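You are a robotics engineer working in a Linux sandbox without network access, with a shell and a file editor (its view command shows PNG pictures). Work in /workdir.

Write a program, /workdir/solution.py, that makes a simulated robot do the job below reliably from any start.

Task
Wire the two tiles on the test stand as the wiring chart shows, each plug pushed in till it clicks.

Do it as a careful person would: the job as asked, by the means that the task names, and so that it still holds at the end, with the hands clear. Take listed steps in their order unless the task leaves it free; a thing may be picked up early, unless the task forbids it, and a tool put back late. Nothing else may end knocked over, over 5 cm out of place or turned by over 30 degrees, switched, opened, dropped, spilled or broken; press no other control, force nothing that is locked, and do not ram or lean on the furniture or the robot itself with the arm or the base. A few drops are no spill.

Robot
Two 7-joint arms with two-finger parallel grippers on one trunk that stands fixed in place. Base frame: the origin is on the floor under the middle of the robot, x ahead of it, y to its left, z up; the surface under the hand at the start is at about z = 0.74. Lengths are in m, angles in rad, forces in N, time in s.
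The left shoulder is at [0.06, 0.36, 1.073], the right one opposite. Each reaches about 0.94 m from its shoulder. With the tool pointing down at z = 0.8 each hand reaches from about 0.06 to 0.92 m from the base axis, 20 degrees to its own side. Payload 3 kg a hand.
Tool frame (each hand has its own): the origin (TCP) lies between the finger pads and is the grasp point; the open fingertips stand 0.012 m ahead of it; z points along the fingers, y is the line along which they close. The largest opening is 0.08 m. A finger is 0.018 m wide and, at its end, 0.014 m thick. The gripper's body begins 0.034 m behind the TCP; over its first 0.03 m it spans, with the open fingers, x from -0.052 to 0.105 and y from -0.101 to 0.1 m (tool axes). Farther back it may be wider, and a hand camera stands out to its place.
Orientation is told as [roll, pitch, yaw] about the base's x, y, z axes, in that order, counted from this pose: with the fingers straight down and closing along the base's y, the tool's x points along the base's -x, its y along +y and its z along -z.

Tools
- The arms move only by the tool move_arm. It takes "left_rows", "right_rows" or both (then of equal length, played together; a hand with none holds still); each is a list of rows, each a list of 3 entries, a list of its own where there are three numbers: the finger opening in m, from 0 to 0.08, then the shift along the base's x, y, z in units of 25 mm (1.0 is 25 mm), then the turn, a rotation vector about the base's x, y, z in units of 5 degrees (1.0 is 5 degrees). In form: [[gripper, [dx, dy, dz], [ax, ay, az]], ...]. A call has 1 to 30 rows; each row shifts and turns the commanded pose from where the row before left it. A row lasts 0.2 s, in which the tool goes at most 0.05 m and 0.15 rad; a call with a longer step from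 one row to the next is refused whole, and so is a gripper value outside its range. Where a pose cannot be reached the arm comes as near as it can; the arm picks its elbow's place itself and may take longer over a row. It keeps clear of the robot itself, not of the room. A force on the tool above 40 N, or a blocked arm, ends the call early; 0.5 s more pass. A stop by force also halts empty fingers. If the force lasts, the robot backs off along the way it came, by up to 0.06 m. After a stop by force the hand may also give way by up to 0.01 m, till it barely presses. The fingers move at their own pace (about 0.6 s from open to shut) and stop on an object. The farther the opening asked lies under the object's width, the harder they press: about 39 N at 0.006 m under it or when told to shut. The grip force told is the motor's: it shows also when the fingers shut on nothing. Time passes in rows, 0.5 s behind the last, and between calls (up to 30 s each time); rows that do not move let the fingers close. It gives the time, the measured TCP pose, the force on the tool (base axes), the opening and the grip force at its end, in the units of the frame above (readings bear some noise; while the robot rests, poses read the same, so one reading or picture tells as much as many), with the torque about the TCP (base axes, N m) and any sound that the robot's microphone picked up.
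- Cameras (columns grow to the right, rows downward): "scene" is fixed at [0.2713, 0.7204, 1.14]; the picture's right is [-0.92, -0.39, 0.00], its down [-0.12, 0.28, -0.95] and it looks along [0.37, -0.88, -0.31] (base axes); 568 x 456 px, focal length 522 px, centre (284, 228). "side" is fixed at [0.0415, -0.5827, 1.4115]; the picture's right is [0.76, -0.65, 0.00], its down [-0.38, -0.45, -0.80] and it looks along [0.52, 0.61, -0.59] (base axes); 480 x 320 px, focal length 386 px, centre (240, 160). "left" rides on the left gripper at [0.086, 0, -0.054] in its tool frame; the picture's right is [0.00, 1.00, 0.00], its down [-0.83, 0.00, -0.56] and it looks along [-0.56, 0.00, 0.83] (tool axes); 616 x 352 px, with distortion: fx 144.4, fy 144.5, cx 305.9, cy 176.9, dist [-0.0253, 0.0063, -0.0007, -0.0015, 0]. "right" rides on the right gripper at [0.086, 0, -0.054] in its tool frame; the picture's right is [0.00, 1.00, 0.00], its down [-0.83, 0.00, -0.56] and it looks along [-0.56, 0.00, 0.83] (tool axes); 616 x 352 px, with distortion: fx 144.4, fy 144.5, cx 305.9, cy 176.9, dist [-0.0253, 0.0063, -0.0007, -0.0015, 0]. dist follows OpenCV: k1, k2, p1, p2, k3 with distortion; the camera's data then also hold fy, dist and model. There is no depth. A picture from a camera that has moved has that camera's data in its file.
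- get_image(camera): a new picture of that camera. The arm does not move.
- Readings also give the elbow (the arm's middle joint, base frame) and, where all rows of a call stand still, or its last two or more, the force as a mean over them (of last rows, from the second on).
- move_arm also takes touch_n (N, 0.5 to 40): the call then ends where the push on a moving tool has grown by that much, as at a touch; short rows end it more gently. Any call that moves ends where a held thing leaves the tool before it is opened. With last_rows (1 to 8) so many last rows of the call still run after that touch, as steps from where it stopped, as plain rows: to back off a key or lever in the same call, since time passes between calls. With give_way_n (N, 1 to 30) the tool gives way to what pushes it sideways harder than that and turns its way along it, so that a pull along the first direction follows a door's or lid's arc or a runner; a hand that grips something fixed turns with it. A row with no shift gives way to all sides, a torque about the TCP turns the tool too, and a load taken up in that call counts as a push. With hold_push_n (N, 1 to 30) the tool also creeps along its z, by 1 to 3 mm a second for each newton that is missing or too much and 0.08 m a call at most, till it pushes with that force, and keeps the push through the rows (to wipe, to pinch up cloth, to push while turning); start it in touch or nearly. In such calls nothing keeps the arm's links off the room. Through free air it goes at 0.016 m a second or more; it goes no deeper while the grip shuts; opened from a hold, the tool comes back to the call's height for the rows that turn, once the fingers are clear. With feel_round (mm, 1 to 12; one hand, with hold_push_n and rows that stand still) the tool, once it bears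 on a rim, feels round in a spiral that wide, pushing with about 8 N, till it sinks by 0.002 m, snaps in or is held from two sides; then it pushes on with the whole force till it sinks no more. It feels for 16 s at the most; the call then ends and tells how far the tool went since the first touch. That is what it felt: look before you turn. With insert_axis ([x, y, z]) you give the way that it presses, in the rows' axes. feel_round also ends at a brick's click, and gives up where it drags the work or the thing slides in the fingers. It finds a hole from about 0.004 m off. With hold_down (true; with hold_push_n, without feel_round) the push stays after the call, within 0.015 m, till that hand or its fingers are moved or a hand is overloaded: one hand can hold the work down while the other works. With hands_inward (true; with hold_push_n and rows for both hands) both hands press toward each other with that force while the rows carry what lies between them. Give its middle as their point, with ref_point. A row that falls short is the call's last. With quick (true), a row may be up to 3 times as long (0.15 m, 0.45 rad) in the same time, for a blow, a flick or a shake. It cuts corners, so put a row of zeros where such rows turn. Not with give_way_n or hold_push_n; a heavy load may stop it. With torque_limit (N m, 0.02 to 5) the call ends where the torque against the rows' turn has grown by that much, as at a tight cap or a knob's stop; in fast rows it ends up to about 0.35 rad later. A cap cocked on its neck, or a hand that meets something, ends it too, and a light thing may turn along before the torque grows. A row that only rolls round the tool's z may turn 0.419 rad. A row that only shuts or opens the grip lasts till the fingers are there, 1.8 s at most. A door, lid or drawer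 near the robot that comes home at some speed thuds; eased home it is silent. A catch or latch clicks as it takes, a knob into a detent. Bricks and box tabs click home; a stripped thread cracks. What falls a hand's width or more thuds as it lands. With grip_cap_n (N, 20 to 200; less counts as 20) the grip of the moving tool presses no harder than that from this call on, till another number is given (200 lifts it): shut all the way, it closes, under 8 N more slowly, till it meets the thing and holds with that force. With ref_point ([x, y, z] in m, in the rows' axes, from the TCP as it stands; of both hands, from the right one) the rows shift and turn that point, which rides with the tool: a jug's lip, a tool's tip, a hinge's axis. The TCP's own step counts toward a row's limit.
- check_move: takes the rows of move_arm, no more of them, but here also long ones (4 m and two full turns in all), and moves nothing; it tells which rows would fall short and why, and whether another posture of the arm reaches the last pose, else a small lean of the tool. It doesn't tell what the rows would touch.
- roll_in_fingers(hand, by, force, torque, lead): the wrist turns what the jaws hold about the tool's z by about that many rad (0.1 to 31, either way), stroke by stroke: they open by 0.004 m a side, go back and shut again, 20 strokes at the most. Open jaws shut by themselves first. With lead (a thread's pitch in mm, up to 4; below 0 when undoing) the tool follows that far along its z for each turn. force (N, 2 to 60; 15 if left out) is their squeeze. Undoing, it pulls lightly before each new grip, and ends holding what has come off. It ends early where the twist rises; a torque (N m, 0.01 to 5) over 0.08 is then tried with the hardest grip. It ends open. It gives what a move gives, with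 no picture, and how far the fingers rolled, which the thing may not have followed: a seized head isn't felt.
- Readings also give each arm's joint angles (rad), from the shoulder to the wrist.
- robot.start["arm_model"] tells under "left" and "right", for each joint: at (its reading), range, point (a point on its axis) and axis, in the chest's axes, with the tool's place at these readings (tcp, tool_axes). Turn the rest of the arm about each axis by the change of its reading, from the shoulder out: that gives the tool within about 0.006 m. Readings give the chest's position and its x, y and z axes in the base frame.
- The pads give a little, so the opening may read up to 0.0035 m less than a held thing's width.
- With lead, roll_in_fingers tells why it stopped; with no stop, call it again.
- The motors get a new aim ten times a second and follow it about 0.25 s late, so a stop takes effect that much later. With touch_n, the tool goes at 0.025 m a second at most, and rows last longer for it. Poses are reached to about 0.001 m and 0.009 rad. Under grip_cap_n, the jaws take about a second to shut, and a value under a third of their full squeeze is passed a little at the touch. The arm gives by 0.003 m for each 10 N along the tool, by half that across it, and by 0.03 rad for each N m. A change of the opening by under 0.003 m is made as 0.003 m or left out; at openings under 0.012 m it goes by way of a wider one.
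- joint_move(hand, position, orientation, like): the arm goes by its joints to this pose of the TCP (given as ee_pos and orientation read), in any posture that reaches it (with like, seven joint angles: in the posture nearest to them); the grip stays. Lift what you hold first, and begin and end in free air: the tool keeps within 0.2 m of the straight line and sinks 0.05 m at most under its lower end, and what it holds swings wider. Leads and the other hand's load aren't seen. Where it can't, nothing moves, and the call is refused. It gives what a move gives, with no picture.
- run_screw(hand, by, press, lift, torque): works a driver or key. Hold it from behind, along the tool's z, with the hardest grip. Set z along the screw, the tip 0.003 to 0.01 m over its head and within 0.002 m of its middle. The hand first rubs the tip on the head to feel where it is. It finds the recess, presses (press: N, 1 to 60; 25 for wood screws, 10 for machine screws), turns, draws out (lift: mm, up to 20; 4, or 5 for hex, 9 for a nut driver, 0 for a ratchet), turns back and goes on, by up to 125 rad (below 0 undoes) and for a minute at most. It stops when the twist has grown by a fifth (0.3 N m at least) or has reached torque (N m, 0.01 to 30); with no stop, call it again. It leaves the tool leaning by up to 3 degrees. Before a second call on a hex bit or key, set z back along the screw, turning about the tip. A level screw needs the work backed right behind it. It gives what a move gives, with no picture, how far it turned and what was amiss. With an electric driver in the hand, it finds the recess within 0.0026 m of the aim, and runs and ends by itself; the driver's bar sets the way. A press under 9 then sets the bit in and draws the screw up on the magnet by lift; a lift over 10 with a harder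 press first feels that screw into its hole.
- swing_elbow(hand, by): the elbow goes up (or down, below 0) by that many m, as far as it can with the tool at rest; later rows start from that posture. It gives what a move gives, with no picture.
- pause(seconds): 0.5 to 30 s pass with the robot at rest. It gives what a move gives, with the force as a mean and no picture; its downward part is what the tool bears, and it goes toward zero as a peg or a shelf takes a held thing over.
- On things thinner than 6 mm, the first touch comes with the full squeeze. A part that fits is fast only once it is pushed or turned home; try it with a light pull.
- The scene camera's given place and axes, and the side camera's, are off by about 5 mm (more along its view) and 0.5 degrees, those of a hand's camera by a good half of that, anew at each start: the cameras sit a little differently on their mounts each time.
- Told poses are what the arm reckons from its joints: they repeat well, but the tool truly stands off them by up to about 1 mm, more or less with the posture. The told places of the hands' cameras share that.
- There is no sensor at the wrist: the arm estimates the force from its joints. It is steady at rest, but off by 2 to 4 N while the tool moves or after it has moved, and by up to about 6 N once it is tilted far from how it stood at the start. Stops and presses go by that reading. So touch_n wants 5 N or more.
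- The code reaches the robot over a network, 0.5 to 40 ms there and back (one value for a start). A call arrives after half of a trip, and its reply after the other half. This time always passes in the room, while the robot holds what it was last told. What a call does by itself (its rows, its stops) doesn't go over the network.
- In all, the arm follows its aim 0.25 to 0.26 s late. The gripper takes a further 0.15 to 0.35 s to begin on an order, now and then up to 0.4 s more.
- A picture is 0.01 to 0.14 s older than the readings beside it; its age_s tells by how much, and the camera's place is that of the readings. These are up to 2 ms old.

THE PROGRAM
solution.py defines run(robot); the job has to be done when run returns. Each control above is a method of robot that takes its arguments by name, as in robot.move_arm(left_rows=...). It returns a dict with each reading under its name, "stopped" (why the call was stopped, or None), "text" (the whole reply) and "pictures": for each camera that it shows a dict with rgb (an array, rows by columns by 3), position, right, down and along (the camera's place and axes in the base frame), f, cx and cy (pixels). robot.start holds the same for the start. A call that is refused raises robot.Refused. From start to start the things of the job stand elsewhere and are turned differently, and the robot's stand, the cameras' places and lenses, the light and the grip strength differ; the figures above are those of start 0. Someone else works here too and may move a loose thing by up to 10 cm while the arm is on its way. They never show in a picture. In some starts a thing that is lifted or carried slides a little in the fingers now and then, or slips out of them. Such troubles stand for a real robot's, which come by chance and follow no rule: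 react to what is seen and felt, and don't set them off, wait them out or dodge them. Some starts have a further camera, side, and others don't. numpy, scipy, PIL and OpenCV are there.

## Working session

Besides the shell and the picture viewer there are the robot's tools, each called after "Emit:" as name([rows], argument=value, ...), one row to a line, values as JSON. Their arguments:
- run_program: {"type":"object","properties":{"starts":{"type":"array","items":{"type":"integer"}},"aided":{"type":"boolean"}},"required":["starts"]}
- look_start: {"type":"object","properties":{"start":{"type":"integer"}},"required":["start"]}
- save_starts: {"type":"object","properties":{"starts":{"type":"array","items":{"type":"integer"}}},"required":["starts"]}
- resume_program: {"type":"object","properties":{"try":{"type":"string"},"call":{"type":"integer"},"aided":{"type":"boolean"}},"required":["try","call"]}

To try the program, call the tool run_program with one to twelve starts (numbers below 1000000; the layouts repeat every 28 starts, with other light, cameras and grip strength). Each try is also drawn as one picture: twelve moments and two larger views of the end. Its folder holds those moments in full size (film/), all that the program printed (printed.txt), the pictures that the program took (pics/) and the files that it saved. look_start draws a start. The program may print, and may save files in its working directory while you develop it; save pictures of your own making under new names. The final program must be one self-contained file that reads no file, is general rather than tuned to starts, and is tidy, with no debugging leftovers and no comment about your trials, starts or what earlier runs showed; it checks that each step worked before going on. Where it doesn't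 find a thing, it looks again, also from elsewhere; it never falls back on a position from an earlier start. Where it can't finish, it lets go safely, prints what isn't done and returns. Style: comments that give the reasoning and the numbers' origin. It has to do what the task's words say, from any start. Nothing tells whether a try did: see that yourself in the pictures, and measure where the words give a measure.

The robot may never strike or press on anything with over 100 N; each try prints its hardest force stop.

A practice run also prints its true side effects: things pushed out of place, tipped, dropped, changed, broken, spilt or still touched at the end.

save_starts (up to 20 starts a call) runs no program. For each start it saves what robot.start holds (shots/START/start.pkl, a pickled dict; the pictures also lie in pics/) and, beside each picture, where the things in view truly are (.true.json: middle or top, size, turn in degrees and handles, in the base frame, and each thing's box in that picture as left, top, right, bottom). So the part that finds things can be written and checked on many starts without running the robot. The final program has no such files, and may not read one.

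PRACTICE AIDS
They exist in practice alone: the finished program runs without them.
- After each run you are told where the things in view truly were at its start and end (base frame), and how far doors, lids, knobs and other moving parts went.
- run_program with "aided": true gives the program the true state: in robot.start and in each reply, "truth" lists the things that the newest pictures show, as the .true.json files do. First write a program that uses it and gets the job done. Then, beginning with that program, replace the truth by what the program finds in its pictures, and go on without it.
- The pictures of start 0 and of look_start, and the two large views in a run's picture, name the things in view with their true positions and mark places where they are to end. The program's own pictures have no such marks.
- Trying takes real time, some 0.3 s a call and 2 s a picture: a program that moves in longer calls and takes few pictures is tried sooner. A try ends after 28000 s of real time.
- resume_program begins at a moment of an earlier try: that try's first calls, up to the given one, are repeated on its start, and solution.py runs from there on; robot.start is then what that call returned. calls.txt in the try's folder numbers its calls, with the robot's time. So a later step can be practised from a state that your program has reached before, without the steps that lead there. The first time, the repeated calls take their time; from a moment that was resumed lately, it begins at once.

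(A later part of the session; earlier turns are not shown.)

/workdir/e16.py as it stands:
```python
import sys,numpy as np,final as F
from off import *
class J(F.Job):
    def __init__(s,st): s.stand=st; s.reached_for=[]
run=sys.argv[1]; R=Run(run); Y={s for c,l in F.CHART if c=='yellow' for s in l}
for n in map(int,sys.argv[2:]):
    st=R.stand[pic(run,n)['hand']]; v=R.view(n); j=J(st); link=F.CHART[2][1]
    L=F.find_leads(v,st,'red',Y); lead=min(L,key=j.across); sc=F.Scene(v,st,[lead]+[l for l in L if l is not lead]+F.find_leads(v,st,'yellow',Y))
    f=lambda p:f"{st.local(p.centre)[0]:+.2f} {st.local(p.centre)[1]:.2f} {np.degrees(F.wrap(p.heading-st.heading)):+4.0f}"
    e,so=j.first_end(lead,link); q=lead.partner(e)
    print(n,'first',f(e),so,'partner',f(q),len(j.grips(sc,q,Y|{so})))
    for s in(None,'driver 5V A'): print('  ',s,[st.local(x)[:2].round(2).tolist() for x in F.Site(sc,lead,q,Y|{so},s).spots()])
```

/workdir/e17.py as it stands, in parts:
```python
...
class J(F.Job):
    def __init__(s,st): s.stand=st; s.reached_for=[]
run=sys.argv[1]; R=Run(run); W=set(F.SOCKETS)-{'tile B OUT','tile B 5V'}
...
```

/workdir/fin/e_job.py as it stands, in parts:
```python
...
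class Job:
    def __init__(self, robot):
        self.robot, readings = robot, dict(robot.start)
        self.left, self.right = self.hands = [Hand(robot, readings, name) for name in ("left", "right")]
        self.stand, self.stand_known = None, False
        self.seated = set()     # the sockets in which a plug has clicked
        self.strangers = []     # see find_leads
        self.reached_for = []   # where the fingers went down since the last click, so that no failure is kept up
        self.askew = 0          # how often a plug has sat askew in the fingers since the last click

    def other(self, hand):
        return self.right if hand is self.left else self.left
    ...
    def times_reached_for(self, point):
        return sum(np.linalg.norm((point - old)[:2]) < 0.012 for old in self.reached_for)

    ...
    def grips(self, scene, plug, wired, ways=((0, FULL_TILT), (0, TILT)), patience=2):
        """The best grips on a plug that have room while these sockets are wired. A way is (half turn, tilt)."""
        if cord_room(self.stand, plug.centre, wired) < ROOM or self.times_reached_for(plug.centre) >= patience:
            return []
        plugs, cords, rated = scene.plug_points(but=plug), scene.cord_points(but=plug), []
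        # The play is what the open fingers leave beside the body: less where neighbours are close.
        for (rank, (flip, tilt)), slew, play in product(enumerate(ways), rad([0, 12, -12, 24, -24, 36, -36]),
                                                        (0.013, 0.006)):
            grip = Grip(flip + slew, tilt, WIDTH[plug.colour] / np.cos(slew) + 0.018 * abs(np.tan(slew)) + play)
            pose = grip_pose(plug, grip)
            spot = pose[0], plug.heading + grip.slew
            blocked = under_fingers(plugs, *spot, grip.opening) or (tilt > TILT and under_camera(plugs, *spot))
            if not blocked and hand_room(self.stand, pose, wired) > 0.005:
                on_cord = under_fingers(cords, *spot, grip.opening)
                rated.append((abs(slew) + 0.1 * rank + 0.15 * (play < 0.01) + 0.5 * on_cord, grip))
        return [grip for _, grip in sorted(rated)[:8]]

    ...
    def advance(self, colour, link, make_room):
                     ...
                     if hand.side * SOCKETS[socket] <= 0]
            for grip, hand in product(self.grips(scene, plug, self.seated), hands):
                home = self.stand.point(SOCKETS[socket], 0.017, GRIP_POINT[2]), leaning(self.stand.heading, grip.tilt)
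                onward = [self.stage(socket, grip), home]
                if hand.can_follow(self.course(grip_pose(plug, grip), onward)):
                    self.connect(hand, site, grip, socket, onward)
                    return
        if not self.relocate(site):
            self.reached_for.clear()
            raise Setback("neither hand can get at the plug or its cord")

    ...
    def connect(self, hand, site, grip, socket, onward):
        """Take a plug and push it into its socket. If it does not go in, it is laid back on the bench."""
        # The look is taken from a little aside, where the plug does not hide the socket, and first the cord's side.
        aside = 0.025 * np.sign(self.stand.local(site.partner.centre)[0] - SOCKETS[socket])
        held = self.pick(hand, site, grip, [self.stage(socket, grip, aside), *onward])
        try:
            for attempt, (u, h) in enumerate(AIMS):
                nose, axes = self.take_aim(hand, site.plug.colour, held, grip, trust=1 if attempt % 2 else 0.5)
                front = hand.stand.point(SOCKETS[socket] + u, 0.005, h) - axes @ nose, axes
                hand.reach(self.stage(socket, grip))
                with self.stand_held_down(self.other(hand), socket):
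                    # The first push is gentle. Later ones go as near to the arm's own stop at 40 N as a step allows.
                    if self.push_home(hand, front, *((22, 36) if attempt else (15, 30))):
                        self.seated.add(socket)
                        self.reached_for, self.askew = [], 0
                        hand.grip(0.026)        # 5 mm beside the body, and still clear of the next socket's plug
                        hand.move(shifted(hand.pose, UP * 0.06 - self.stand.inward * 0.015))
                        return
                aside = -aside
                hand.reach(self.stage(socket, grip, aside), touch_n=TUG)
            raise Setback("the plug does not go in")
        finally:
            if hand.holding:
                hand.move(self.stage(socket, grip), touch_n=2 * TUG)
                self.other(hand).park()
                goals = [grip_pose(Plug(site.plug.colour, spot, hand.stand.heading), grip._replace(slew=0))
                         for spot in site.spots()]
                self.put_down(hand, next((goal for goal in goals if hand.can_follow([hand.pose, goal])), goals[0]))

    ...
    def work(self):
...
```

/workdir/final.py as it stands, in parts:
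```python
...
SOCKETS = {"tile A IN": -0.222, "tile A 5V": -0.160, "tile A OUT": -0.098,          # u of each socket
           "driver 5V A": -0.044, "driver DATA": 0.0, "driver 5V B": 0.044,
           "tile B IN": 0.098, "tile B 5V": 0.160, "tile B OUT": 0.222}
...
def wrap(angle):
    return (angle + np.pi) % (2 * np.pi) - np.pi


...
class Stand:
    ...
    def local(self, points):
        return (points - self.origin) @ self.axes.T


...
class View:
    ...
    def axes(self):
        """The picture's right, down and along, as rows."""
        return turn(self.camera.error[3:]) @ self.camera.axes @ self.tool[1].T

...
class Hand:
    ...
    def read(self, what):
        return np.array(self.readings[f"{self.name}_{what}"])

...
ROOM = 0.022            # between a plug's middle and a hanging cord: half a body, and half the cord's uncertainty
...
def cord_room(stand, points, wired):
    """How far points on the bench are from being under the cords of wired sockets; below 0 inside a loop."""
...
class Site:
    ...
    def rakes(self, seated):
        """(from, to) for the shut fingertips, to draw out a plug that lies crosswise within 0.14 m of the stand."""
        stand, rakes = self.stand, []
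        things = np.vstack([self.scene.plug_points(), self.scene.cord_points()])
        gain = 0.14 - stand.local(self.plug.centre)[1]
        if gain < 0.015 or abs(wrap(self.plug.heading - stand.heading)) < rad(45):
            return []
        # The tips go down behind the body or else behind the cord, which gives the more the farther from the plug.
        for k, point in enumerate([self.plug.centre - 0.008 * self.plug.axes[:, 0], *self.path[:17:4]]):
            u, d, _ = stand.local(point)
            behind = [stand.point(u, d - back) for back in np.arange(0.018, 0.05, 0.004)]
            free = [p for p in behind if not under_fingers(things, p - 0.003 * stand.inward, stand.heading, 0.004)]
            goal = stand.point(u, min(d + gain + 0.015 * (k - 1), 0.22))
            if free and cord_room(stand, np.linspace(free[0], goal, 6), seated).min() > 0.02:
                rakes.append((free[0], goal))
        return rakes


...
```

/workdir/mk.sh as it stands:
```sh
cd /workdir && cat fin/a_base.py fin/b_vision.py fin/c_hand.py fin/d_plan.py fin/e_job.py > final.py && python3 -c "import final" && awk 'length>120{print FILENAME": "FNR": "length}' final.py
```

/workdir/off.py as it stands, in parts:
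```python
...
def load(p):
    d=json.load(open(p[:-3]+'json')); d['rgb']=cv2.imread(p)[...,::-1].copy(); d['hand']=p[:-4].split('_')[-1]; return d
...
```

View /workdir/v/m.png

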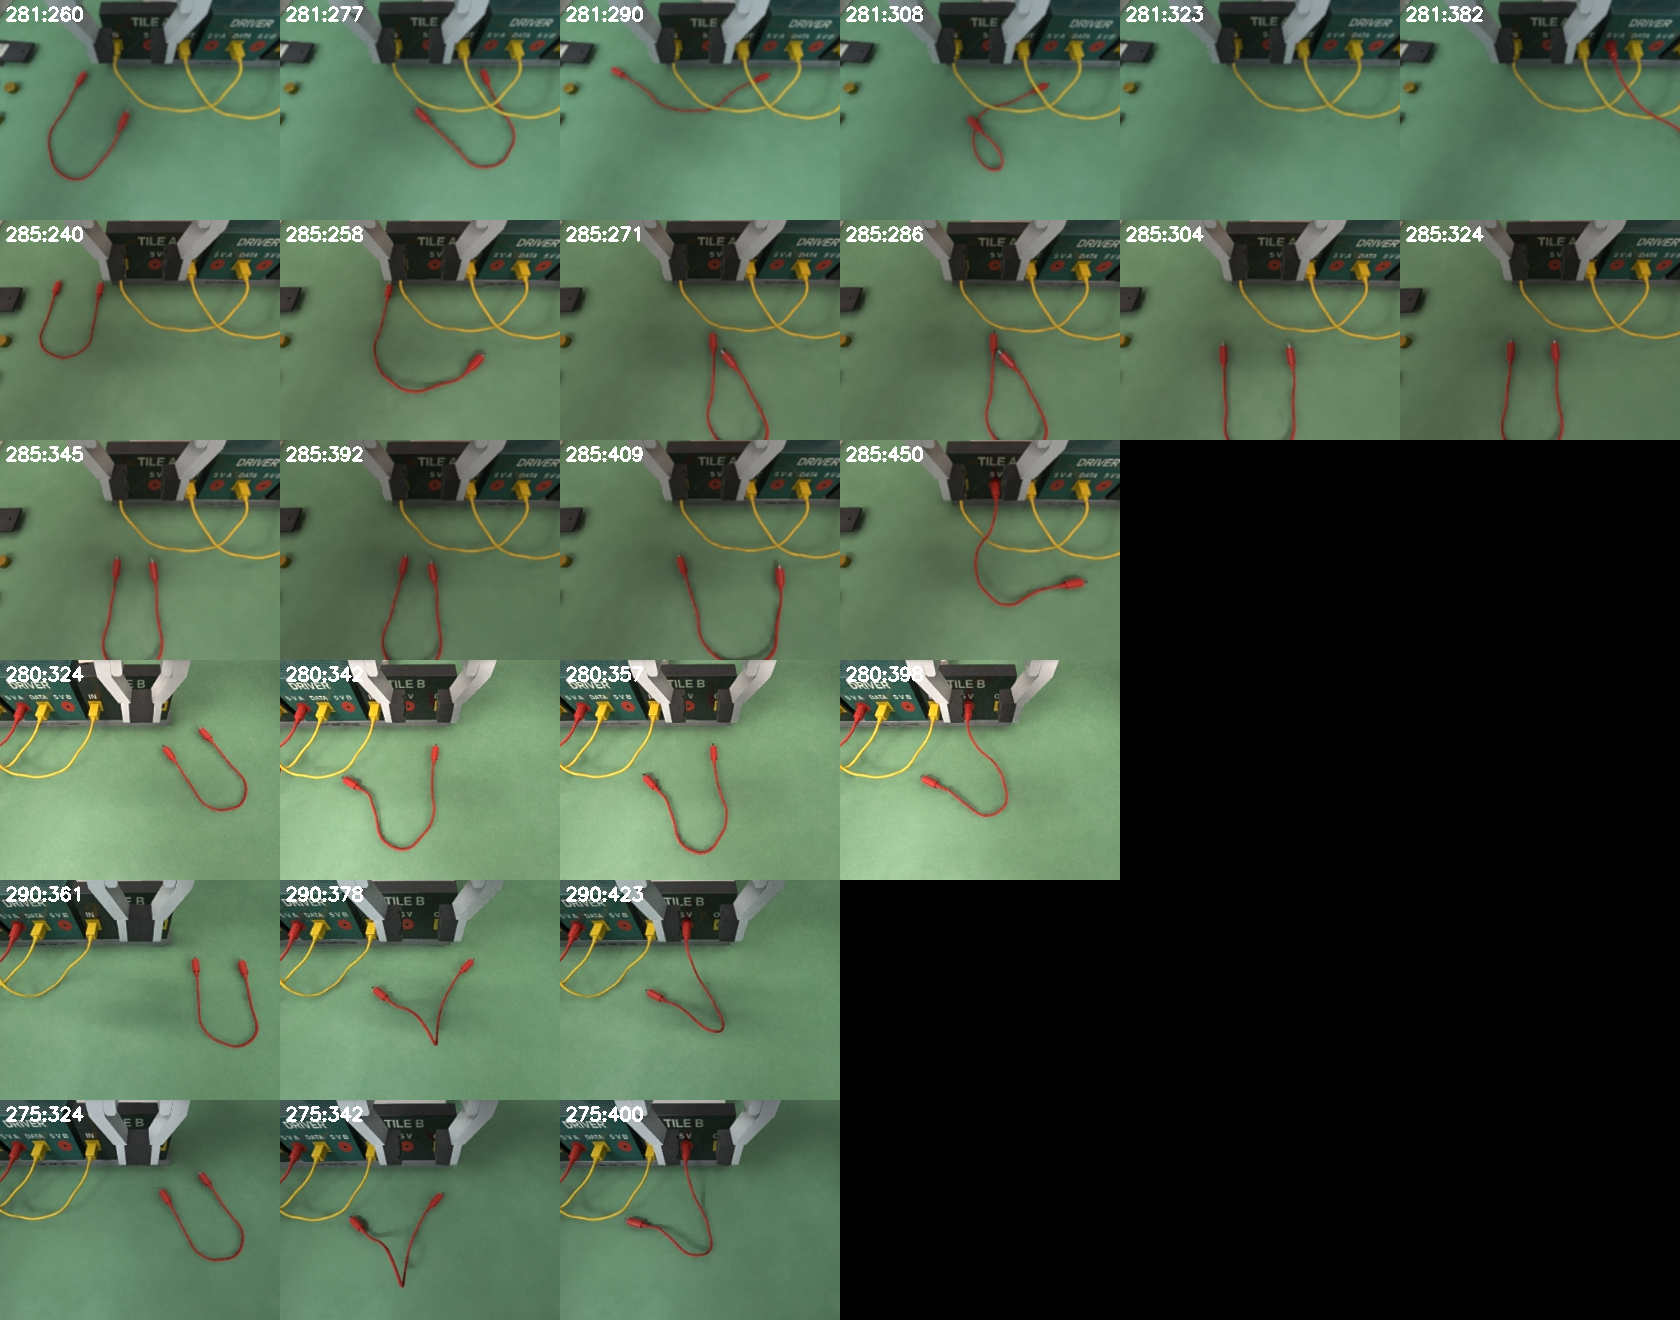

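```bash
cd /workdir && cp fin/d_plan.py old/d_plan037.py && cp fin/e_job.py old/e_job042.py && cat > patch43.py <<'E'
import sys
def sub(p,*pairs):
    s=open(p).read()
    for a,b in pairs:
        assert s.count(a)==1,(p,a); s=s.replace(a,b)
    open(p,'w').write(s)
sub('fin/e_job.py',
('''        self.askew = 0          # how often a plug has sat askew in the fingers since the last click
''','''        self.askew = 0          # how often a plug has sat askew in the fingers since the last click
        self.cornered = False   # whether every usual way to a plug has been barred since the last click
'''),
('''        if cord_room(self.stand, plug.centre, wired) < ROOM or self.times_reached_for(plug.centre) >= patience:
            return []
''','''        # Rather than give up, the fingers may brush a hanging cord aside, and come at the plug more aslant.
        buried = cord_room(self.stand, plug.centre, wired) < ROOM and not self.cornered
        slews = rad(range(-48, 49, 12) if self.cornered else range(-36, 37, 12))
        if buried or self.times_reached_for(plug.centre) >= patience:
            return []
'''),
('''        for (rank, (flip, tilt)), slew, play in product(enumerate(ways), rad([0, 12, -12, 24, -24, 36, -36]),
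                                                        (0.013, 0.006)):
''','''        for (rank, (flip, tilt)), slew, play in product(enumerate(ways), slews, (0.013, 0.006)):
'''),
('''            self.reached_for.clear()
''','''            self.reached_for, self.cornered = [], True
'''),
('''                        self.reached_for, self.askew = [], 0
''','''                        self.reached_for, self.askew, self.cornered = [], 0, False
'''))
if len(sys.argv)>1: sub('fin/d_plan.py',
('''        for k, point in enumerate([self.plug.centre - 0.008 * self.plug.axes[:, 0], *self.path[:17:4]]):
''','''        # Behind the nose they mostly turn the plug outward, which still lets the hand take it from the front.
        body, nose = (self.plug.centre + ahead * self.plug.axes[:, 0] for ahead in (-0.008, 0.016))
        for k, point in [*enumerate([body, *self.path[:17:4]]), (0, nose)]:
'''))
E
python3 patch43.py both && sh mk.sh && cp final.py solution.py && sed -i 's/s.reached_for=\[\]/s.reached_for=[]; s.cornered=False/' e14.py e16.py e17.py && OMP_NUM_THREADS=1 python3 e17.py runs/042_start282 424 | head -1
```

```text
424 +0.114 0.081  -83 margin 20.5 cost 39.5 cordroom 0.024 grips 0 rakes [[0.13, 0.053]]
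```

Emit:
run_program(starts=[282,294])

```text
start 282: the program ran to its end; ended at 760 s after 479 calls; force stops 2, the hardest at 40 N; side effects: none; picture: runs/043_start282/film.png
truly, at the start (base frame, m): power lead middle [0.432, 0.231, 0.743]; power plug middle [0.49, 0.32, 0.747], turned -60.0 degrees; power plug middle [0.538, 0.237, 0.747], turned -60.0 degrees; data lead middle [0.474, 0.104, 0.743]; data plug middle [0.571, 0.15, 0.747], turned -91.0 degrees; data plug middle [0.57, 0.054, 0.747], turned -91.0 degrees; data lead middle [0.4, 0.02, 0.744]; data plug middle [0.496, 0.07, 0.747], turned -89.0 degrees; data plug middle [0.497, -0.026, 0.747], turned -89.0 degrees; power lead middle [0.592, -0.31, 0.743]; power plug middle [0.68, -0.252, 0.747], turned -83.0 degrees; power plug middle [0.691, -0.347, 0.747], turned -83.0 degrees; tile test stand middle [0.68, 0.042, 0.801], turned -85.0 degrees; thumb nut middle [0.47, 0.468, 0.747], turned -90.0 degrees; thumb nut middle [0.54, 0.468, 0.747], turned -90.0 degrees; controller card middle [0.468, 0.53, 0.747], turned -90.0 degrees
truly, at the end (base frame, m): power lead middle [0.534, 0.131, 0.789]; power plug middle [0.618, 0.081, 0.802], turned -87.0 degrees; power plug middle [0.609, 0.196, 0.802], turned -83.0 degrees; data lead middle [0.539, 0.14, 0.778]; data plug middle [0.605, 0.257, 0.802], turned -82.0 degrees; data plug middle [0.625, 0.038, 0.802], turned -87.0 degrees; data lead middle [0.54, 0.029, 0.786]; data plug middle [0.615, 0.134, 0.802], turned -83.0 degrees; data plug middle [0.634, -0.06, 0.802], turned -86.0 degrees; power lead middle [0.543, -0.082, 0.784]; power plug middle [0.637, -0.123, 0.801], turned 96.0 degrees; power plug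 middle [0.627, -0.007, 0.802], turned 95.0 degrees; thumb nut middle [0.47, 0.468, 0.747], turned -90.0 degrees; thumb nut middle [0.54, 0.468, 0.747], turned -90.0 degrees; controller card middle [0.468, 0.53, 0.747], turned -90.0 degrees; buzzer middle [0.54, 0.53, 0.753], turned -90.0 degrees
driver 5V B - tile B 5V: the plug sits askew in the fingers
All four leads clicked home.

start 294: the program ran to its end; ended at 599 s after 402 calls; force stops 1, the hardest at 40 N; side effects: none; picture: runs/043_start294/film.png
truly, at the start (base frame, m): power lead middle [0.48, 0.23, 0.743]; power plug middle [0.558, 0.302, 0.747], turned -74.0 degrees; power plug middle [0.585, 0.21, 0.747], turned -74.0 degrees; data lead middle [0.49, 0.109, 0.743]; data plug middle [0.594, 0.138, 0.747], turned -101.0 degrees; data plug middle [0.576, 0.043, 0.747], turned -101.0 degrees; data lead middle [0.511, -0.083, 0.743]; data plug middle [0.604, -0.03, 0.747], turned -87.0 degrees; data plug middle [0.61, -0.126, 0.747], turned -87.0 degrees; power lead middle [0.558, -0.353, 0.743]; power plug middle [0.611, -0.261, 0.747], turned -57.0 degrees; power plug middle [0.664, -0.341, 0.747], turned -57.0 degrees; tile test stand middle [0.71, 0.069, 0.801], turned -89.0 degrees; thumb nut middle [0.47, 0.468, 0.747], turned -90.0 degrees; wiring chart middle [0.879, 0.02, 0.898], turned -90.0 degrees
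truly, at the end (base frame, m): power lead middle [0.572, 0.169, 0.79]; power plug middle [0.652, 0.113, 0.802], turned -91.0 degrees; power plug middle [0.65, 0.227, 0.802], turned -86.0 degrees; data lead middle [0.575, 0.177, 0.784]; data plug middle [0.651, 0.29, 0.802], turned -87.0 degrees; data plug middle [0.655, 0.069, 0.802], turned -91.0 degrees; data lead middle [0.582, 0.07, 0.779]; data plug middle [0.657, -0.029, 0.802], turned -91.0 degrees; data plug middle [0.653, 0.166, 0.802], turned -88.0 degrees; power lead middle [0.562, -0.037, 0.796]; power plug middle [0.657, -0.092, 0.802], turned 91.0 degrees; power plug middle [0.654, 0.024, 0.802], turned 91.0 degrees; thumb nut middle [0.47, 0.468, 0.747], turned -90.0 degrees; thumb nut middle [0.54, 0.468, 0.747], turned -90.0 degrees; controller card middle [0.468, 0.53, 0.747], turned -90.0 degrees; buzzer middle [0.54, 0.53, 0.753], turned -90.0 degrees
All four leads clicked home.
```

```bash
cd /workdir && sed -n '/^class Hand/,/def read/p' solution.py | head -24; cat inj2.py | head -30; grep -n get_image runs/042_start282/calls.txt | awk '$1>405 && $1<440'; grep -n get_image runs/042_start294/calls.txt | awk '$1>455 && $1<505'
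```

```text
class Hand:
    """One hand with its arm and camera. Both hands keep the robot's latest reply in the same readings."""

    def __init__(self, robot, readings, name):
        self.robot, self.readings, self.name = robot, readings, name
        self.arm, self.camera = Arm(readings, name), Camera(readings["pictures"][name], self.pose)
        self.side = self.arm.side
        self.opening, self.clicked = 0.08, False
        self.stand = None       # the stand as this hand measures it, so that the arm's own error drops out

    def read(self, what):


_wire = Job.wire
_done = []
def _shoving(self, colour, link):
    """practice only: shifts the stand by a seated plug before each red link"""
    if colour == 'red' and link not in _done:
        _done.append(link); hand = self.left
        st = hand.stand; p = st.point(SOCKETS['tile A IN'], 0.018, GRIP_POINT[2]), leaning(st.heading, FULL_TILT)
        self.bring(hand, shifted(p, UP * 0.13), p); hand.opening = 0.03; hand.move(shifted(p, UP * 0.04 - st.inward * 0.015), p); hand.grip(0)
        s = 1 if len(_done) == 1 else -1
        hand.move(shifted(p, -s * st.right * 0.022 - s * st.inward * 0.018), touch_n=34); print('at', st.local(hand.pose[0]), hand.read('force'), hand.read('width'))
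        hand.grip(0.03); hand.move(at_height(hand.pose, FREE_AIR)); print('injected shove')
    return _wire(self, colour, link)
Job.wire = _shoving
41:41 32.9 s get_image
405:405 613.4 s get_image
408:408 616.6 s get_image
411:411 620.2 s get_image
415:415 626.4 s get_image
419:419 633.1 s get_image
422:422 636.0 s get_image
425:425 639.3 s get_image
428:428 642.4 s get_image
431:431 645.8 s get_image
435:435 651.8 s get_image
439:439 658.4 s get_image
4:4 4.5 s get_image
49:49 43.2 s get_image
456:456 700.1 s get_image
460:460 706.1 s get_image
464:464 712.7 s get_image
467:467 715.8 s get_image
470:470 719.1 s get_image
474:474 725.8 s get_image
478:478 731.9 s get_image
482:482 738.0 s get_image
486:486 744.4 s get_image
489:489 747.5 s get_image
492:492 750.8 s get_image
496:496 757.4 s get_image
500:500 763.5 s get_image
504:504 769.5 s get_image
```

```bash
cd /workdir && cp old/e_job037.py fin/e_job.py && python3 patch43.py && sh mk.sh && cp final.py old/final044.py && diff old/final037.py final.py; ls shots | head -3; cat > res.py <<'E'


def run(robot):
    """practice only: go on from a state in which all but tile B 5V is wired"""
    import pickle
    class Wrap:
        def __getattr__(self, name): return getattr(robot, name)
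    w = Wrap(); a, b = robot.get_image(camera='left'), robot.get_image(camera='right')
    w.start = {**robot.start, **b, 'pictures': {**a['pictures'], **b['pictures']}}
    print('model' if 'arm_model' in w.start else 'no model')
    if 'arm_model' not in w.start: w.start['arm_model'] = MODEL
    job = Job(w); job.seated = set(SOCKETS) - {'tile B OUT', 'tile B 5V'}
    for name in ('carry', 'rake', 'drag', 'connect'):
        def spy(self, *k, f=getattr(Job, name), name=name):
            site = [x for x in k if isinstance(x, Site)][0]; p = site.plug
            print(name, self.stand.local(p.centre).round(3), round(np.degrees(wrap(p.heading - self.stand.heading))), self.cornered)
            return f(self, *k)
        setattr(Job, name, spy)
    job.work()
E
python3 - <<'E'
import pickle,glob,json,numpy as np
m=pickle.load(open(sorted(glob.glob('shots/*/start.pkl'))[0],'rb'))['arm_model']
open('solution.py','w').write(open('final.py').read()+'\nMODEL = '+json.dumps(m,default=lambda x:np.asarray(x).tolist())+open('res.py').read())
E
python3 -c "import solution"
```

```text
976c976,978
<         for k, point in enumerate([self.plug.centre - 0.008 * self.plug.axes[:, 0], *self.path[:17:4]]):
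---
>         # Behind the nose they mostly turn the plug outward, which still lets the hand take it from the front.
>         body, nose = (self.plug.centre + ahead * self.plug.axes[:, 0] for ahead in (-0.008, 0.016))
>         for k, point in [*enumerate([body, *self.path[:17:4]]), (0, nose)]:
1004a1007
>         self.cornered = False   # whether every usual way to a plug has been barred since the last click
1124c1127,1130
<         if cord_room(self.stand, plug.centre, wired) < ROOM or self.times_reached_for(plug.centre) >= patience:
---
>         # Rather than give up, the fingers may brush a hanging cord aside, and come at the plug more aslant.
>         buried = cord_room(self.stand, plug.centre, wired) < ROOM and not self.cornered
>         slews = rad(range(-48, 49, 12) if self.cornered else range(-36, 37, 12))
>         if buried or self.times_reached_for(plug.centre) >= patience:
1128,1129c1134
<         for (rank, (flip, tilt)), slew, play in product(enumerate(ways), rad([0, 12, -12, 24, -24, 36, -36]),
<                                                         (0.013, 0.006)):
---
>         for (rank, (flip, tilt)), slew, play in product(enumerate(ways), slews, (0.013, 0.006)):
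1196c1201
<             self.reached_for.clear()
---
>             self.reached_for, self.cornered = [], True
1361c1366
<                         self.reached_for, self.askew = [], 0
---
>                         self.reached_for, self.askew, self.cornered = [], 0, False
0
1
10Traceback (most recent call last):
  File "<string>", line 1, in <module>
    import solution
  File "/workdir/solution.py", line 1495, in <module>
    MODEL = {"left": {"at": [0.20455, -0.29723, 0.15027, 2.252, 0.04765, 1.18438, 0.33039], "range": [[-2.86234, 2.86234], [-1.72788, 1.72788], [-2.86234, 2.86234], [0.10472, 3.03687], [-2.86234, 2.86234], [-0.57596, 3.12414], [-3.64774, 2.07694]], "point": [[0.06, 0.36, 0.0], [0.06, 0.36, 0.0], [-0.0306, 0.3788, 0.3021], [0.0433, 0.3509, 0.326], [0.4078, 0.2217, 0.2575], [0.4078, 0.2217, 0.2575], [0.491, 0.1931, 0.1505]], "axis": [[0.0, 0.0, -1.0], [0.2032, 0.9791, 0.0], [0.2867, -0.0595, -0.9562], [0.341, 0.939, 0.0438], [-0.876, 0.3005, 0.3772], [0.3244, 0.9459, -0.0003], [0.0005, 0.0002, 1.0]], "slides": [false, false, false, false, false, false, false], "tcp": [0.4909, 0.1931, 0.0505], "tool_axes": [[-1.0, 0.0, 0.0005], [0.0, 1.0, -0.0002], [-0.0005, -0.0002, -1.0]]}, "right": {"at": [0.14155, -0.31521, 0.15115, 2.36632, 0.05393, 1.08734, 0.26145], "range": [[-2.86234, 2.86234], [-1.72788, 1.72788], [-2.86234, 2.86234], [0.10472, 3.03687], [-2.86234, 2.86234], [-0.57596, 3.12414], [-3.64774, 2.07694]], "point": [[0.06, -0.36, 0.0], [0.06, -0.36, 0.0], [-0.037, -0.3738, 0.3004], [0.038, -0.3506, 0.3257], [0.4024, -0.2489, 0.2203], [0.4024, -0.2489, 0.2203], [0.4875, -0.2261, 0.1134]], "axis": [[0.0, 0.0, 1.0], [-0.141, 0.99, 0.0], [-0.307, -0.0437, 0.9507], [-0.2811, 0.9585, -0.0467], [0.8557, 0.2283, -0.4644], [-0.2573, 0.9663, 0.0011], [0.0001, 0.0011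, -1.0]], "slides": [false, false, false, false, false, false, false], "tcp": [0.4875, -0.226, 0.0134], "tool_axes": [[-1.0, 0.0012, -0.0001], [0.0012, 1.0, 0.0011], [0.0001, 0.0011, -1.0]]}}
                                                                                                                                                                                                                                                                                                                                                                                                                                                                                                                                                                                                                                         ^^^^^
NameError: name 'false' is not defined. Did you mean: 'False'?
```

Emit:
resume_program(try="042_start282", call=419)

```text
start 282: the program crashed; ended at 633 s after 0 calls; force stops 0; side effects: none; picture: runs/044_start282/film.png
truly, at the start (base frame, m): power lead middle [0.432, 0.231, 0.743]; power plug middle [0.49, 0.32, 0.747], turned -60.0 degrees; power plug middle [0.538, 0.237, 0.747], turned -60.0 degrees; data lead middle [0.474, 0.104, 0.743]; data plug middle [0.571, 0.15, 0.747], turned -91.0 degrees; data plug middle [0.57, 0.054, 0.747], turned -91.0 degrees; data lead middle [0.4, 0.02, 0.744]; data plug middle [0.496, 0.07, 0.747], turned -89.0 degrees; data plug middle [0.497, -0.026, 0.747], turned -89.0 degrees; power lead middle [0.592, -0.31, 0.743]; power plug middle [0.68, -0.252, 0.747], turned -83.0 degrees; power plug middle [0.691, -0.347, 0.747], turned -83.0 degrees; tile test stand middle [0.68, 0.042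, 0.801], turned -85.0 degrees; thumb nut middle [0.47, 0.468, 0.747], turned -90.0 degrees; thumb nut middle [0.54, 0.468, 0.747], turned -90.0 degrees; controller card middle [0.468, 0.53, 0.747], turned -90.0 degrees
truly, at the end (base frame, m): power lead middle [0.537, 0.127, 0.786]; power plug middle [0.619, 0.081, 0.802], turned -86.0 degrees; power plug middle [0.608, 0.195, 0.801], turned -83.0 degrees; data lead middle [0.54, 0.141, 0.78]; data plug middle [0.605, 0.258, 0.802], turned -84.0 degrees; data plug middle [0.625, 0.037, 0.802], turned -87.0 degrees; data lead middle [0.544, 0.031, 0.778]; data plug middle [0.616, 0.134, 0.802], turned -84.0 degrees; data plug middle [0.634, -0.06, 0.802], turned -86.0 degrees; power lead middle [0.537, 0.003, 0.788]; power plug middle [0.564, -0.084, 0.752], turned 137.0 degrees; power plug middle [0.627, -0.007, 0.802], turned -86.0 degrees; tile test stand middle [0.68, 0.042, 0.801], turned -85.0 degrees; thumb nut middle [0.47, 0.468, 0.747], turned -90.0 degrees; thumb nut middle [0.54, 0.468, 0.747], turned -90.0 degrees; controller card middle [0.468, 0.53, 0.747], turned -90.0 degrees
(Robot())
          ~~~~~~~~~~~~~~^^^^^^^^^^^^^^^
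  File "<frozen runpy>", line 294, in run_path
  File "<frozen runpy>", line 98, in _run_module_code
  File "<frozen runpy>", line 88, in _run_code
  File "solution.py", line 1495, in <module>
    MODEL = {"left": {"at": [0.20455, -0.29723, 0.15027, 2.252, 0.04765, 1.18438, 0.33039], "range": [[-2.86234, 2.86234], [-1.72788, 1.72788], [-2.86234, 2.86234], [0.10472, 3.03687], [-2.86234, 2.86234], [-0.57596, 3.12414], [-3.64774, 2.07694]], "point": [[0.06, 0.36, 0.0], [0.06, 0.36, 0.0], [-0.0306, 0.3788, 0.3021], [0.0433, 0.3509, 0.326], [0.4078, 0.2217, 0.2575], [0.4078, 0.2217, 0.2575], [0.491, 0.1931, 0.1505]], "axis": [[0.0, 0.0, -1.0], [0.2032, 0.9791, 0.0], [0.2867, -0.0595, -0.9562], [0.341, 0.939, 0.0438], [-0.876, 0.3005, 0.3772], [0.3244, 0.9459, -0.0003], [0.0005, 0.0002, 1.0]], "slides": [false, false, false, false, false, false, false], "tcp": [0.4909, 0.1931, 0.0505], "tool_axes": [[-1.0, 0.0, 0.0005], [0.0, 1.0, -0.0002], [-0.0005, -0.0002, -1.0]]}, "right": {"at": [0.14155, -0.31521, 0.15115, 2.36632, 0.05393, 1.08734, 0.26145], "range": [[-2.86234, 2.86234], [-1.72788, 1.72788], [-2.86234, 2.86234], [0.10472, 3.03687], [-2.86234, 2.86234], [-0.57596, 3.12414], [-3.64774, 2.07694]], "point": [[0.06, -0.36, 0.0], [0.06, -0.36, 0.0], [-0.037, -0.3738, 0.3004], [0.038, -0.3506, 0.3257], [0.4024, -0.2489, 0.2203], [0.4024, -0.2489, 0.2203], [0.4875, -0.2261, 0.1134]], "axis": [[0.0, 0.0, 1.0], [-0.141, 0.99, 0.0], [-0.307, -0.0437, 0.9507], [-0.2811, 0.9585, -0.0467], [0.8557, 0.2283, -0.4644], [-0.2573, 0.9663, 0.0011], [0.0001, 0.0011, -1.0]], "slides": [false, false, false, false, false, false, false], "tcp": [0.4875, -0.226, 0.0134], "tool_axes": [[-1.0, 0.0012, -0.0001], [0.0012, 1.0, 0.0011], [0.0001, 0.0011, -1.0]]}}
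                                                                                                                                                                                                                                                                                                                                                                                                                                                                                                                                                                                                                                         ^^^^^
NameError: name 'false' is not defined. Did you mean: 'False'?
```

Emit:
resume_program(try="042_start294", call=492)

```text
start 294: the program crashed; ended at 751 s after 0 calls; force stops 0; side effects: none; picture: runs/045_start294/film.png
truly, at the start (base frame, m): power lead middle [0.48, 0.23, 0.743]; power plug middle [0.558, 0.302, 0.747], turned -74.0 degrees; power plug middle [0.585, 0.21, 0.747], turned -74.0 degrees; data lead middle [0.49, 0.109, 0.743]; data plug middle [0.594, 0.138, 0.747], turned -101.0 degrees; data plug middle [0.576, 0.043, 0.747], turned -101.0 degrees; data lead middle [0.511, -0.083, 0.743]; data plug middle [0.604, -0.03, 0.747], turned -87.0 degrees; data plug middle [0.61, -0.126, 0.747], turned -87.0 degrees; power lead middle [0.558, -0.353, 0.743]; power plug middle [0.611, -0.261, 0.747], turned -57.0 degrees; power plug middle [0.664, -0.341, 0.747], turned -57.0 degrees; tile test stand middle [0.71, 0.069, 0.801], turned -89.0 degrees; thumb nut middle [0.47, 0.468, 0.747], turned -90.0 degrees; wiring chart middle [0.879, 0.02, 0.898], turned -90.0 degrees
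truly, at the end (base frame, m): power lead middle [0.571, 0.169, 0.791]; power plug middle [0.652, 0.113, 0.802], turned -91.0 degrees; power plug middle [0.65, 0.227, 0.802], turned -86.0 degrees; data lead middle [0.574, 0.177, 0.784]; data plug middle [0.65, 0.289, 0.802], turned -86.0 degrees; data plug middle [0.655, 0.069, 0.802], turned -91.0 degrees; data lead middle [0.582, 0.07, 0.781]; data plug middle [0.657, -0.029, 0.802], turned -90.0 degrees; data plug middle [0.653, 0.166, 0.802], turned -88.0 degrees; power lead middle [0.561, 0.052, 0.767]; power plug middle [0.654, 0.025, 0.801], turned 89.0 degrees; power plug middle [0.591, -0.03, 0.747], turned 40.0 degrees; tile test stand middle [0.71, 0.069, 0.801], turned -89.0 degrees; thumb nut middle [0.47, 0.468, 0.747], turned -90.0 degrees; thumb nut middle [0.54, 0.468, 0.747], turned -90.0 degrees; controller card middle [0.468, 0.53, 0.747], turned -90.0 degrees
(Robot())
          ~~~~~~~~~~~~~~^^^^^^^^^^^^^^^
  File "<frozen runpy>", line 294, in run_path
  File "<frozen runpy>", line 98, in _run_module_code
  File "<frozen runpy>", line 88, in _run_code
  File "solution.py", line 1495, in <module>
    MODEL = {"left": {"at": [0.20455, -0.29723, 0.15027, 2.252, 0.04765, 1.18438, 0.33039], "range": [[-2.86234, 2.86234], [-1.72788, 1.72788], [-2.86234, 2.86234], [0.10472, 3.03687], [-2.86234, 2.86234], [-0.57596, 3.12414], [-3.64774, 2.07694]], "point": [[0.06, 0.36, 0.0], [0.06, 0.36, 0.0], [-0.0306, 0.3788, 0.3021], [0.0433, 0.3509, 0.326], [0.4078, 0.2217, 0.2575], [0.4078, 0.2217, 0.2575], [0.491, 0.1931, 0.1505]], "axis": [[0.0, 0.0, -1.0], [0.2032, 0.9791, 0.0], [0.2867, -0.0595, -0.9562], [0.341, 0.939, 0.0438], [-0.876, 0.3005, 0.3772], [0.3244, 0.9459, -0.0003], [0.0005, 0.0002, 1.0]], "slides":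 [false, false, false, false, false, false, false], "tcp": [0.4909, 0.1931, 0.0505], "tool_axes": [[-1.0, 0.0, 0.0005], [0.0, 1.0, -0.0002], [-0.0005, -0.0002, -1.0]]}, "right": {"at": [0.14155, -0.31521, 0.15115, 2.36632, 0.05393, 1.08734, 0.26145], "range": [[-2.86234, 2.86234], [-1.72788, 1.72788], [-2.86234, 2.86234], [0.10472, 3.03687], [-2.86234, 2.86234], [-0.57596, 3.12414], [-3.64774, 2.07694]], "point": [[0.06, -0.36, 0.0], [0.06, -0.36, 0.0], [-0.037, -0.3738, 0.3004], [0.038, -0.3506, 0.3257], [0.4024, -0.2489, 0.2203], [0.4024, -0.2489, 0.2203], [0.4875, -0.2261, 0.1134]], "axis": [[0.0, 0.0, 1.0], [-0.141, 0.99, 0.0], [-0.307, -0.0437, 0.9507], [-0.2811, 0.9585, -0.0467], [0.8557, 0.2283, -0.4644], [-0.2573, 0.9663, 0.0011], [0.0001, 0.0011, -1.0]], "slides": [false, false, false, false, false, false, false], "tcp": [0.4875, -0.226, 0.0134], "tool_axes": [[-1.0, 0.0012, -0.0001], [0.0012, 1.0, 0.0011], [0.0001, 0.0011, -1.0]]}}
                                                                                                                                                                                                                                                                                                                                                                                                                                                                                                                                                                                                                                         ^^^^^
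NameError: name 'false' is not defined. Did you mean: 'False'?
```

```bash
cd /workdir && sed -i '/^MODEL = /s/false/False/g' solution.py && python3 -c "import solution" 2>&1 | cut -c1-200; echo done
```

```text
done
```

Emit:
resume_program(try="042_start282", call=419)

```text
start 282: the program ran to its end; ended at 953 s after 245 calls; force stops 1, the hardest at 40 N; side effects: none; picture: runs/046_start282/film.png
truly, at the start (base frame, m): power lead middle [0.432, 0.231, 0.743]; power plug middle [0.49, 0.32, 0.747], turned -60.0 degrees; power plug middle [0.538, 0.237, 0.747], turned -60.0 degrees; data lead middle [0.474, 0.104, 0.743]; data plug middle [0.571, 0.15, 0.747], turned -91.0 degrees; data plug middle [0.57, 0.054, 0.747], turned -91.0 degrees; data lead middle [0.4, 0.02, 0.744]; data plug middle [0.496, 0.07, 0.747], turned -89.0 degrees; data plug middle [0.497, -0.026, 0.747], turned -89.0 degrees; power lead middle [0.592, -0.31, 0.743]; power plug middle [0.68, -0.252, 0.747], turned -83.0 degrees; power plug middle [0.691, -0.347, 0.747], turned -83.0 degrees; tile test stand middle [0.68, 0.042, 0.801], turned -85.0 degrees; thumb nut middle [0.47, 0.468, 0.747], turned -90.0 degrees; thumb nut middle [0.54, 0.468, 0.747], turned -90.0 degrees; controller card middle [0.468, 0.53, 0.747], turned -90.0 degrees
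truly, at the end (base frame, m): power lead middle [0.539, 0.125, 0.781]; power plug middle [0.62, 0.081, 0.802], turned -87.0 degrees; power plug middle [0.608, 0.195, 0.802], turned -83.0 degrees; data lead middle [0.542, 0.141, 0.777]; data plug middle [0.605, 0.257, 0.802], turned -83.0 degrees; data plug middle [0.626, 0.037, 0.802], turned -87.0 degrees; data lead middle [0.548, 0.03, 0.772]; data plug middle [0.617, 0.134, 0.802], turned -83.0 degrees; data plug middle [0.636, -0.06, 0.802], turned -86.0 degrees; power lead middle [0.546, -0.072, 0.782]; power plug middle [0.639, -0.123, 0.801], turned 90.0 degrees; power plug middle [0.628, -0.008, 0.802], turned -76.0 degrees; thumb nut middle [0.47, 0.468, 0.747], turned -90.0 degrees; thumb nut middle [0.54, 0.468, 0.747], turned -90.0 degrees; controller card middle [0.468, 0.53, 0.747], turned -90.0 degrees; buzzer middle [0.54, 0.53, 0.753], turned -90.0 degrees
 -83 True
drag [ 0.112  0.075 -0.055] -83 True
driver 5V B - tile B 5V: neither hand can get at the plug or its cord
carry [ 0.112  0.075 -0.055] -83 True
rake [ 0.112  0.075 -0.055] -83 True
drag [ 0.112  0.075 -0.055] -83 True
driver 5V B - tile B 5V: neither hand can get at the plug or its cord
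carry [ 0.112  0.075 -0.055] -83 True
rake [ 0.112  0.075 -0.055] -83 True
drag [ 0.112  0.075 -0.055] -83 True
driver 5V B - tile B 5V: neither hand can get at the plug or its cord
carry [ 0.111  0.075 -0.055] -83 True
rake [ 0.111  0.075 -0.055] -83 True
drag [ 0.111  0.075 -0.055] -83 True
driver 5V B - tile B 5V: neither hand can get at the plug or its cord
carry [ 0.112  0.075 -0.055] -83 True
rake [ 0.112  0.075 -0.055] -83 True
drag [ 0.112  0.075 -0.055] -83 True
driver 5V B - tile B 5V: neither hand can get at the plug or its cord
carry [ 0.112  0.075 -0.055] -83 True
rake [ 0.112  0.075 -0.055] -83 True
drag [ 0.112  0.075 -0.055] -83 True
driver 5V B - tile B 5V: neither hand can get at the plug or its cord
carry [ 0.112  0.075 -0.055] -83 True
rake [ 0.112  0.075 -0.055] -83 True
drag [ 0.112  0.075 -0.055] -83 True
driver 5V B - tile B 5V: neither hand can get at the plug or its cord
carry [ 0.112  0.075 -0.055] -83 True
rake [ 0.112  0.075 -0.055] -83 True
drag [ 0.112  0.075 -0.055] -83 True
driver 5V B - tile B 5V: neither hand can get at the plug or its cord
carry [ 0.112  0.075 -0.055] -83 True
rake [ 0.112  0.075 -0.055] -83 True
drag [ 0.112  0.075 -0.055] -83 True
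driver 5V B - tile B 5V: neither hand can get at the plug or its cord
carry [ 0.112  0.075 -0.055] -83 True
rake [ 0.112  0.075 -0.055] -83 True
drag [ 0.112  0.075 -0.055] -83 True
driver 5V B - tile B 5V: neither hand can get at the plug or its cord
carry [ 0.112  0.075 -0.055] -83 True
rake [ 0.112  0.075 -0.055] -83 True
drag [ 0.112  0.075 -0.055] -83 True
driver 5V B - tile B 5V: neither hand can get at the plug or its cord
carry [ 0.112  0.075 -0.055] -83 True
rake [ 0.112  0.075 -0.055] -83 True
drag [ 0.112  0.075 -0.055] -83 True
driver 5V B - tile B 5V: neither hand can get at the plug or its cord
carry [ 0.112  0.075 -0.055] -83 True
rake [ 0.112  0.075 -0.055] -83 True
drag [ 0.112  0.075 -0.055] -83 True
connect [ 0.115  0.085 -0.055] -72 True
driver 5V B - tile B 5V: the plug sits askew in the fingers
connect [ 0.157  0.098 -0.055] -53 True
driver 5V B - tile B 5V: the plug sits askew in the fingers
connect [ 0.16   0.087 -0.055] -48 True
All four leads clicked home.
```

Emit:
resume_program(try="042_start294", call=492)

```text
start 294: the program ran to its end; ended at 958 s after 148 calls; force stops 0; side effects: none; picture: runs/047_start294/film.png
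truly, at the start (base frame, m): power lead middle [0.48, 0.23, 0.743]; power plug middle [0.558, 0.302, 0.747], turned -74.0 degrees; power plug middle [0.585, 0.21, 0.747], turned -74.0 degrees; data lead middle [0.49, 0.109, 0.743]; data plug middle [0.594, 0.138, 0.747], turned -101.0 degrees; data plug middle [0.576, 0.043, 0.747], turned -101.0 degrees; data lead middle [0.511, -0.083, 0.743]; data plug middle [0.604, -0.03, 0.747], turned -87.0 degrees; data plug middle [0.61, -0.126, 0.747], turned -87.0 degrees; power lead middle [0.558, -0.353, 0.743]; power plug middle [0.611, -0.261, 0.747], turned -57.0 degrees; power plug middle [0.664, -0.341, 0.747], turned -57.0 degrees; tile test stand middle [0.71, 0.069, 0.801], turned -89.0 degrees; thumb nut middle [0.47, 0.468, 0.747], turned -90.0 degrees; wiring chart middle [0.879, 0.02, 0.898], turned -90.0 degrees
truly, at the end (base frame, m): power lead middle [0.572, 0.169, 0.788]; power plug middle [0.652, 0.113, 0.802], turned -91.0 degrees; power plug middle [0.65, 0.227, 0.802], turned -86.0 degrees; data lead middle [0.575, 0.178, 0.781]; data plug middle [0.65, 0.289, 0.802], turned -86.0 degrees; data plug middle [0.655, 0.069, 0.802], turned -91.0 degrees; data lead middle [0.589, 0.057, 0.771]; data plug middle [0.657, -0.03, 0.802], turned -88.0 degrees; data plug middle [0.653, 0.166, 0.802], turned -88.0 degrees; power lead middle [0.574, -0.034, 0.79]; power plug middle [0.654, 0.024, 0.801], turned 91.0 degrees; power plug middle [0.656, -0.092, 0.801], turned 91.0 degrees; thumb nut middle [0.47, 0.468, 0.747], turned -90.0 degrees; thumb nut middle [0.54, 0.468, 0.747], turned -90.0 degrees; controller card middle [0.468, 0.53, 0.747], turned -90.0 degrees; buzzer middle [0.54, 0.53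, 0.753], turned -90.0 degrees
model
carry [ 0.1    0.077 -0.055] -51 False
rake [ 0.1    0.077 -0.055] -51 False
drag [ 0.1    0.077 -0.055] -51 False
driver 5V B - tile B 5V: the fingers missed the cord
carry [ 0.101  0.078 -0.055] -59 False
rake [ 0.101  0.078 -0.055] -59 False
drag [ 0.101  0.078 -0.055] -59 False
driver 5V B - tile B 5V: neither hand can get at the plug or its cord
connect [ 0.102  0.077 -0.055] -59 True
All four leads clicked home.
```

```bash
cd /workdir && cp old/d_plan037.py fin/d_plan.py && sh mk.sh && cp final.py solution.py && cp final.py old/final048.py && diff old/final037.py solution.py; python3 -m pyflakes solution.py 2>&1 | head -3; grep -n "open(\|pickle\|truth\|MODEL" solution.py; python3 -c "print([(n,n%28) for n in range(296,324)])"
```

```text
1004a1005
>         self.cornered = False   # whether every usual way to a plug has been barred since the last click
1124c1125,1128
<         if cord_room(self.stand, plug.centre, wired) < ROOM or self.times_reached_for(plug.centre) >= patience:
---
>         # Rather than give up, the fingers may brush a hanging cord aside, and come at the plug more aslant.
>         buried = cord_room(self.stand, plug.centre, wired) < ROOM and not self.cornered
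>         slews = rad(range(-48, 49, 12) if self.cornered else range(-36, 37, 12))
>         if buried or self.times_reached_for(plug.centre) >= patience:
1128,1129c1132
<         for (rank, (flip, tilt)), slew, play in product(enumerate(ways), rad([0, 12, -12, 24, -24, 36, -36]),
<                                                         (0.013, 0.006)):
---
>         for (rank, (flip, tilt)), slew, play in product(enumerate(ways), slews, (0.013, 0.006)):
1196c1199
<             self.reached_for.clear()
---
>             self.reached_for, self.cornered = [], True
1361c1364
<                         self.reached_for, self.askew = [], 0
---
>                         self.reached_for, self.askew, self.cornered = [], 0, False
python3.13: No module named pyflakes
[(296, 16), (297, 17), (298, 18), (299, 19), (300, 20), (301, 21), (302, 22), (303, 23), (304, 24), (305, 25), (306, 26), (307, 27), (308, 0), (309, 1), (310, 2), (311, 3), (312, 4), (313, 5), (314, 6), (315, 7), (316, 8), (317, 9), (318, 10), (319, 11), (320, 12), (321, 13), (322, 14), (323, 15)]
```

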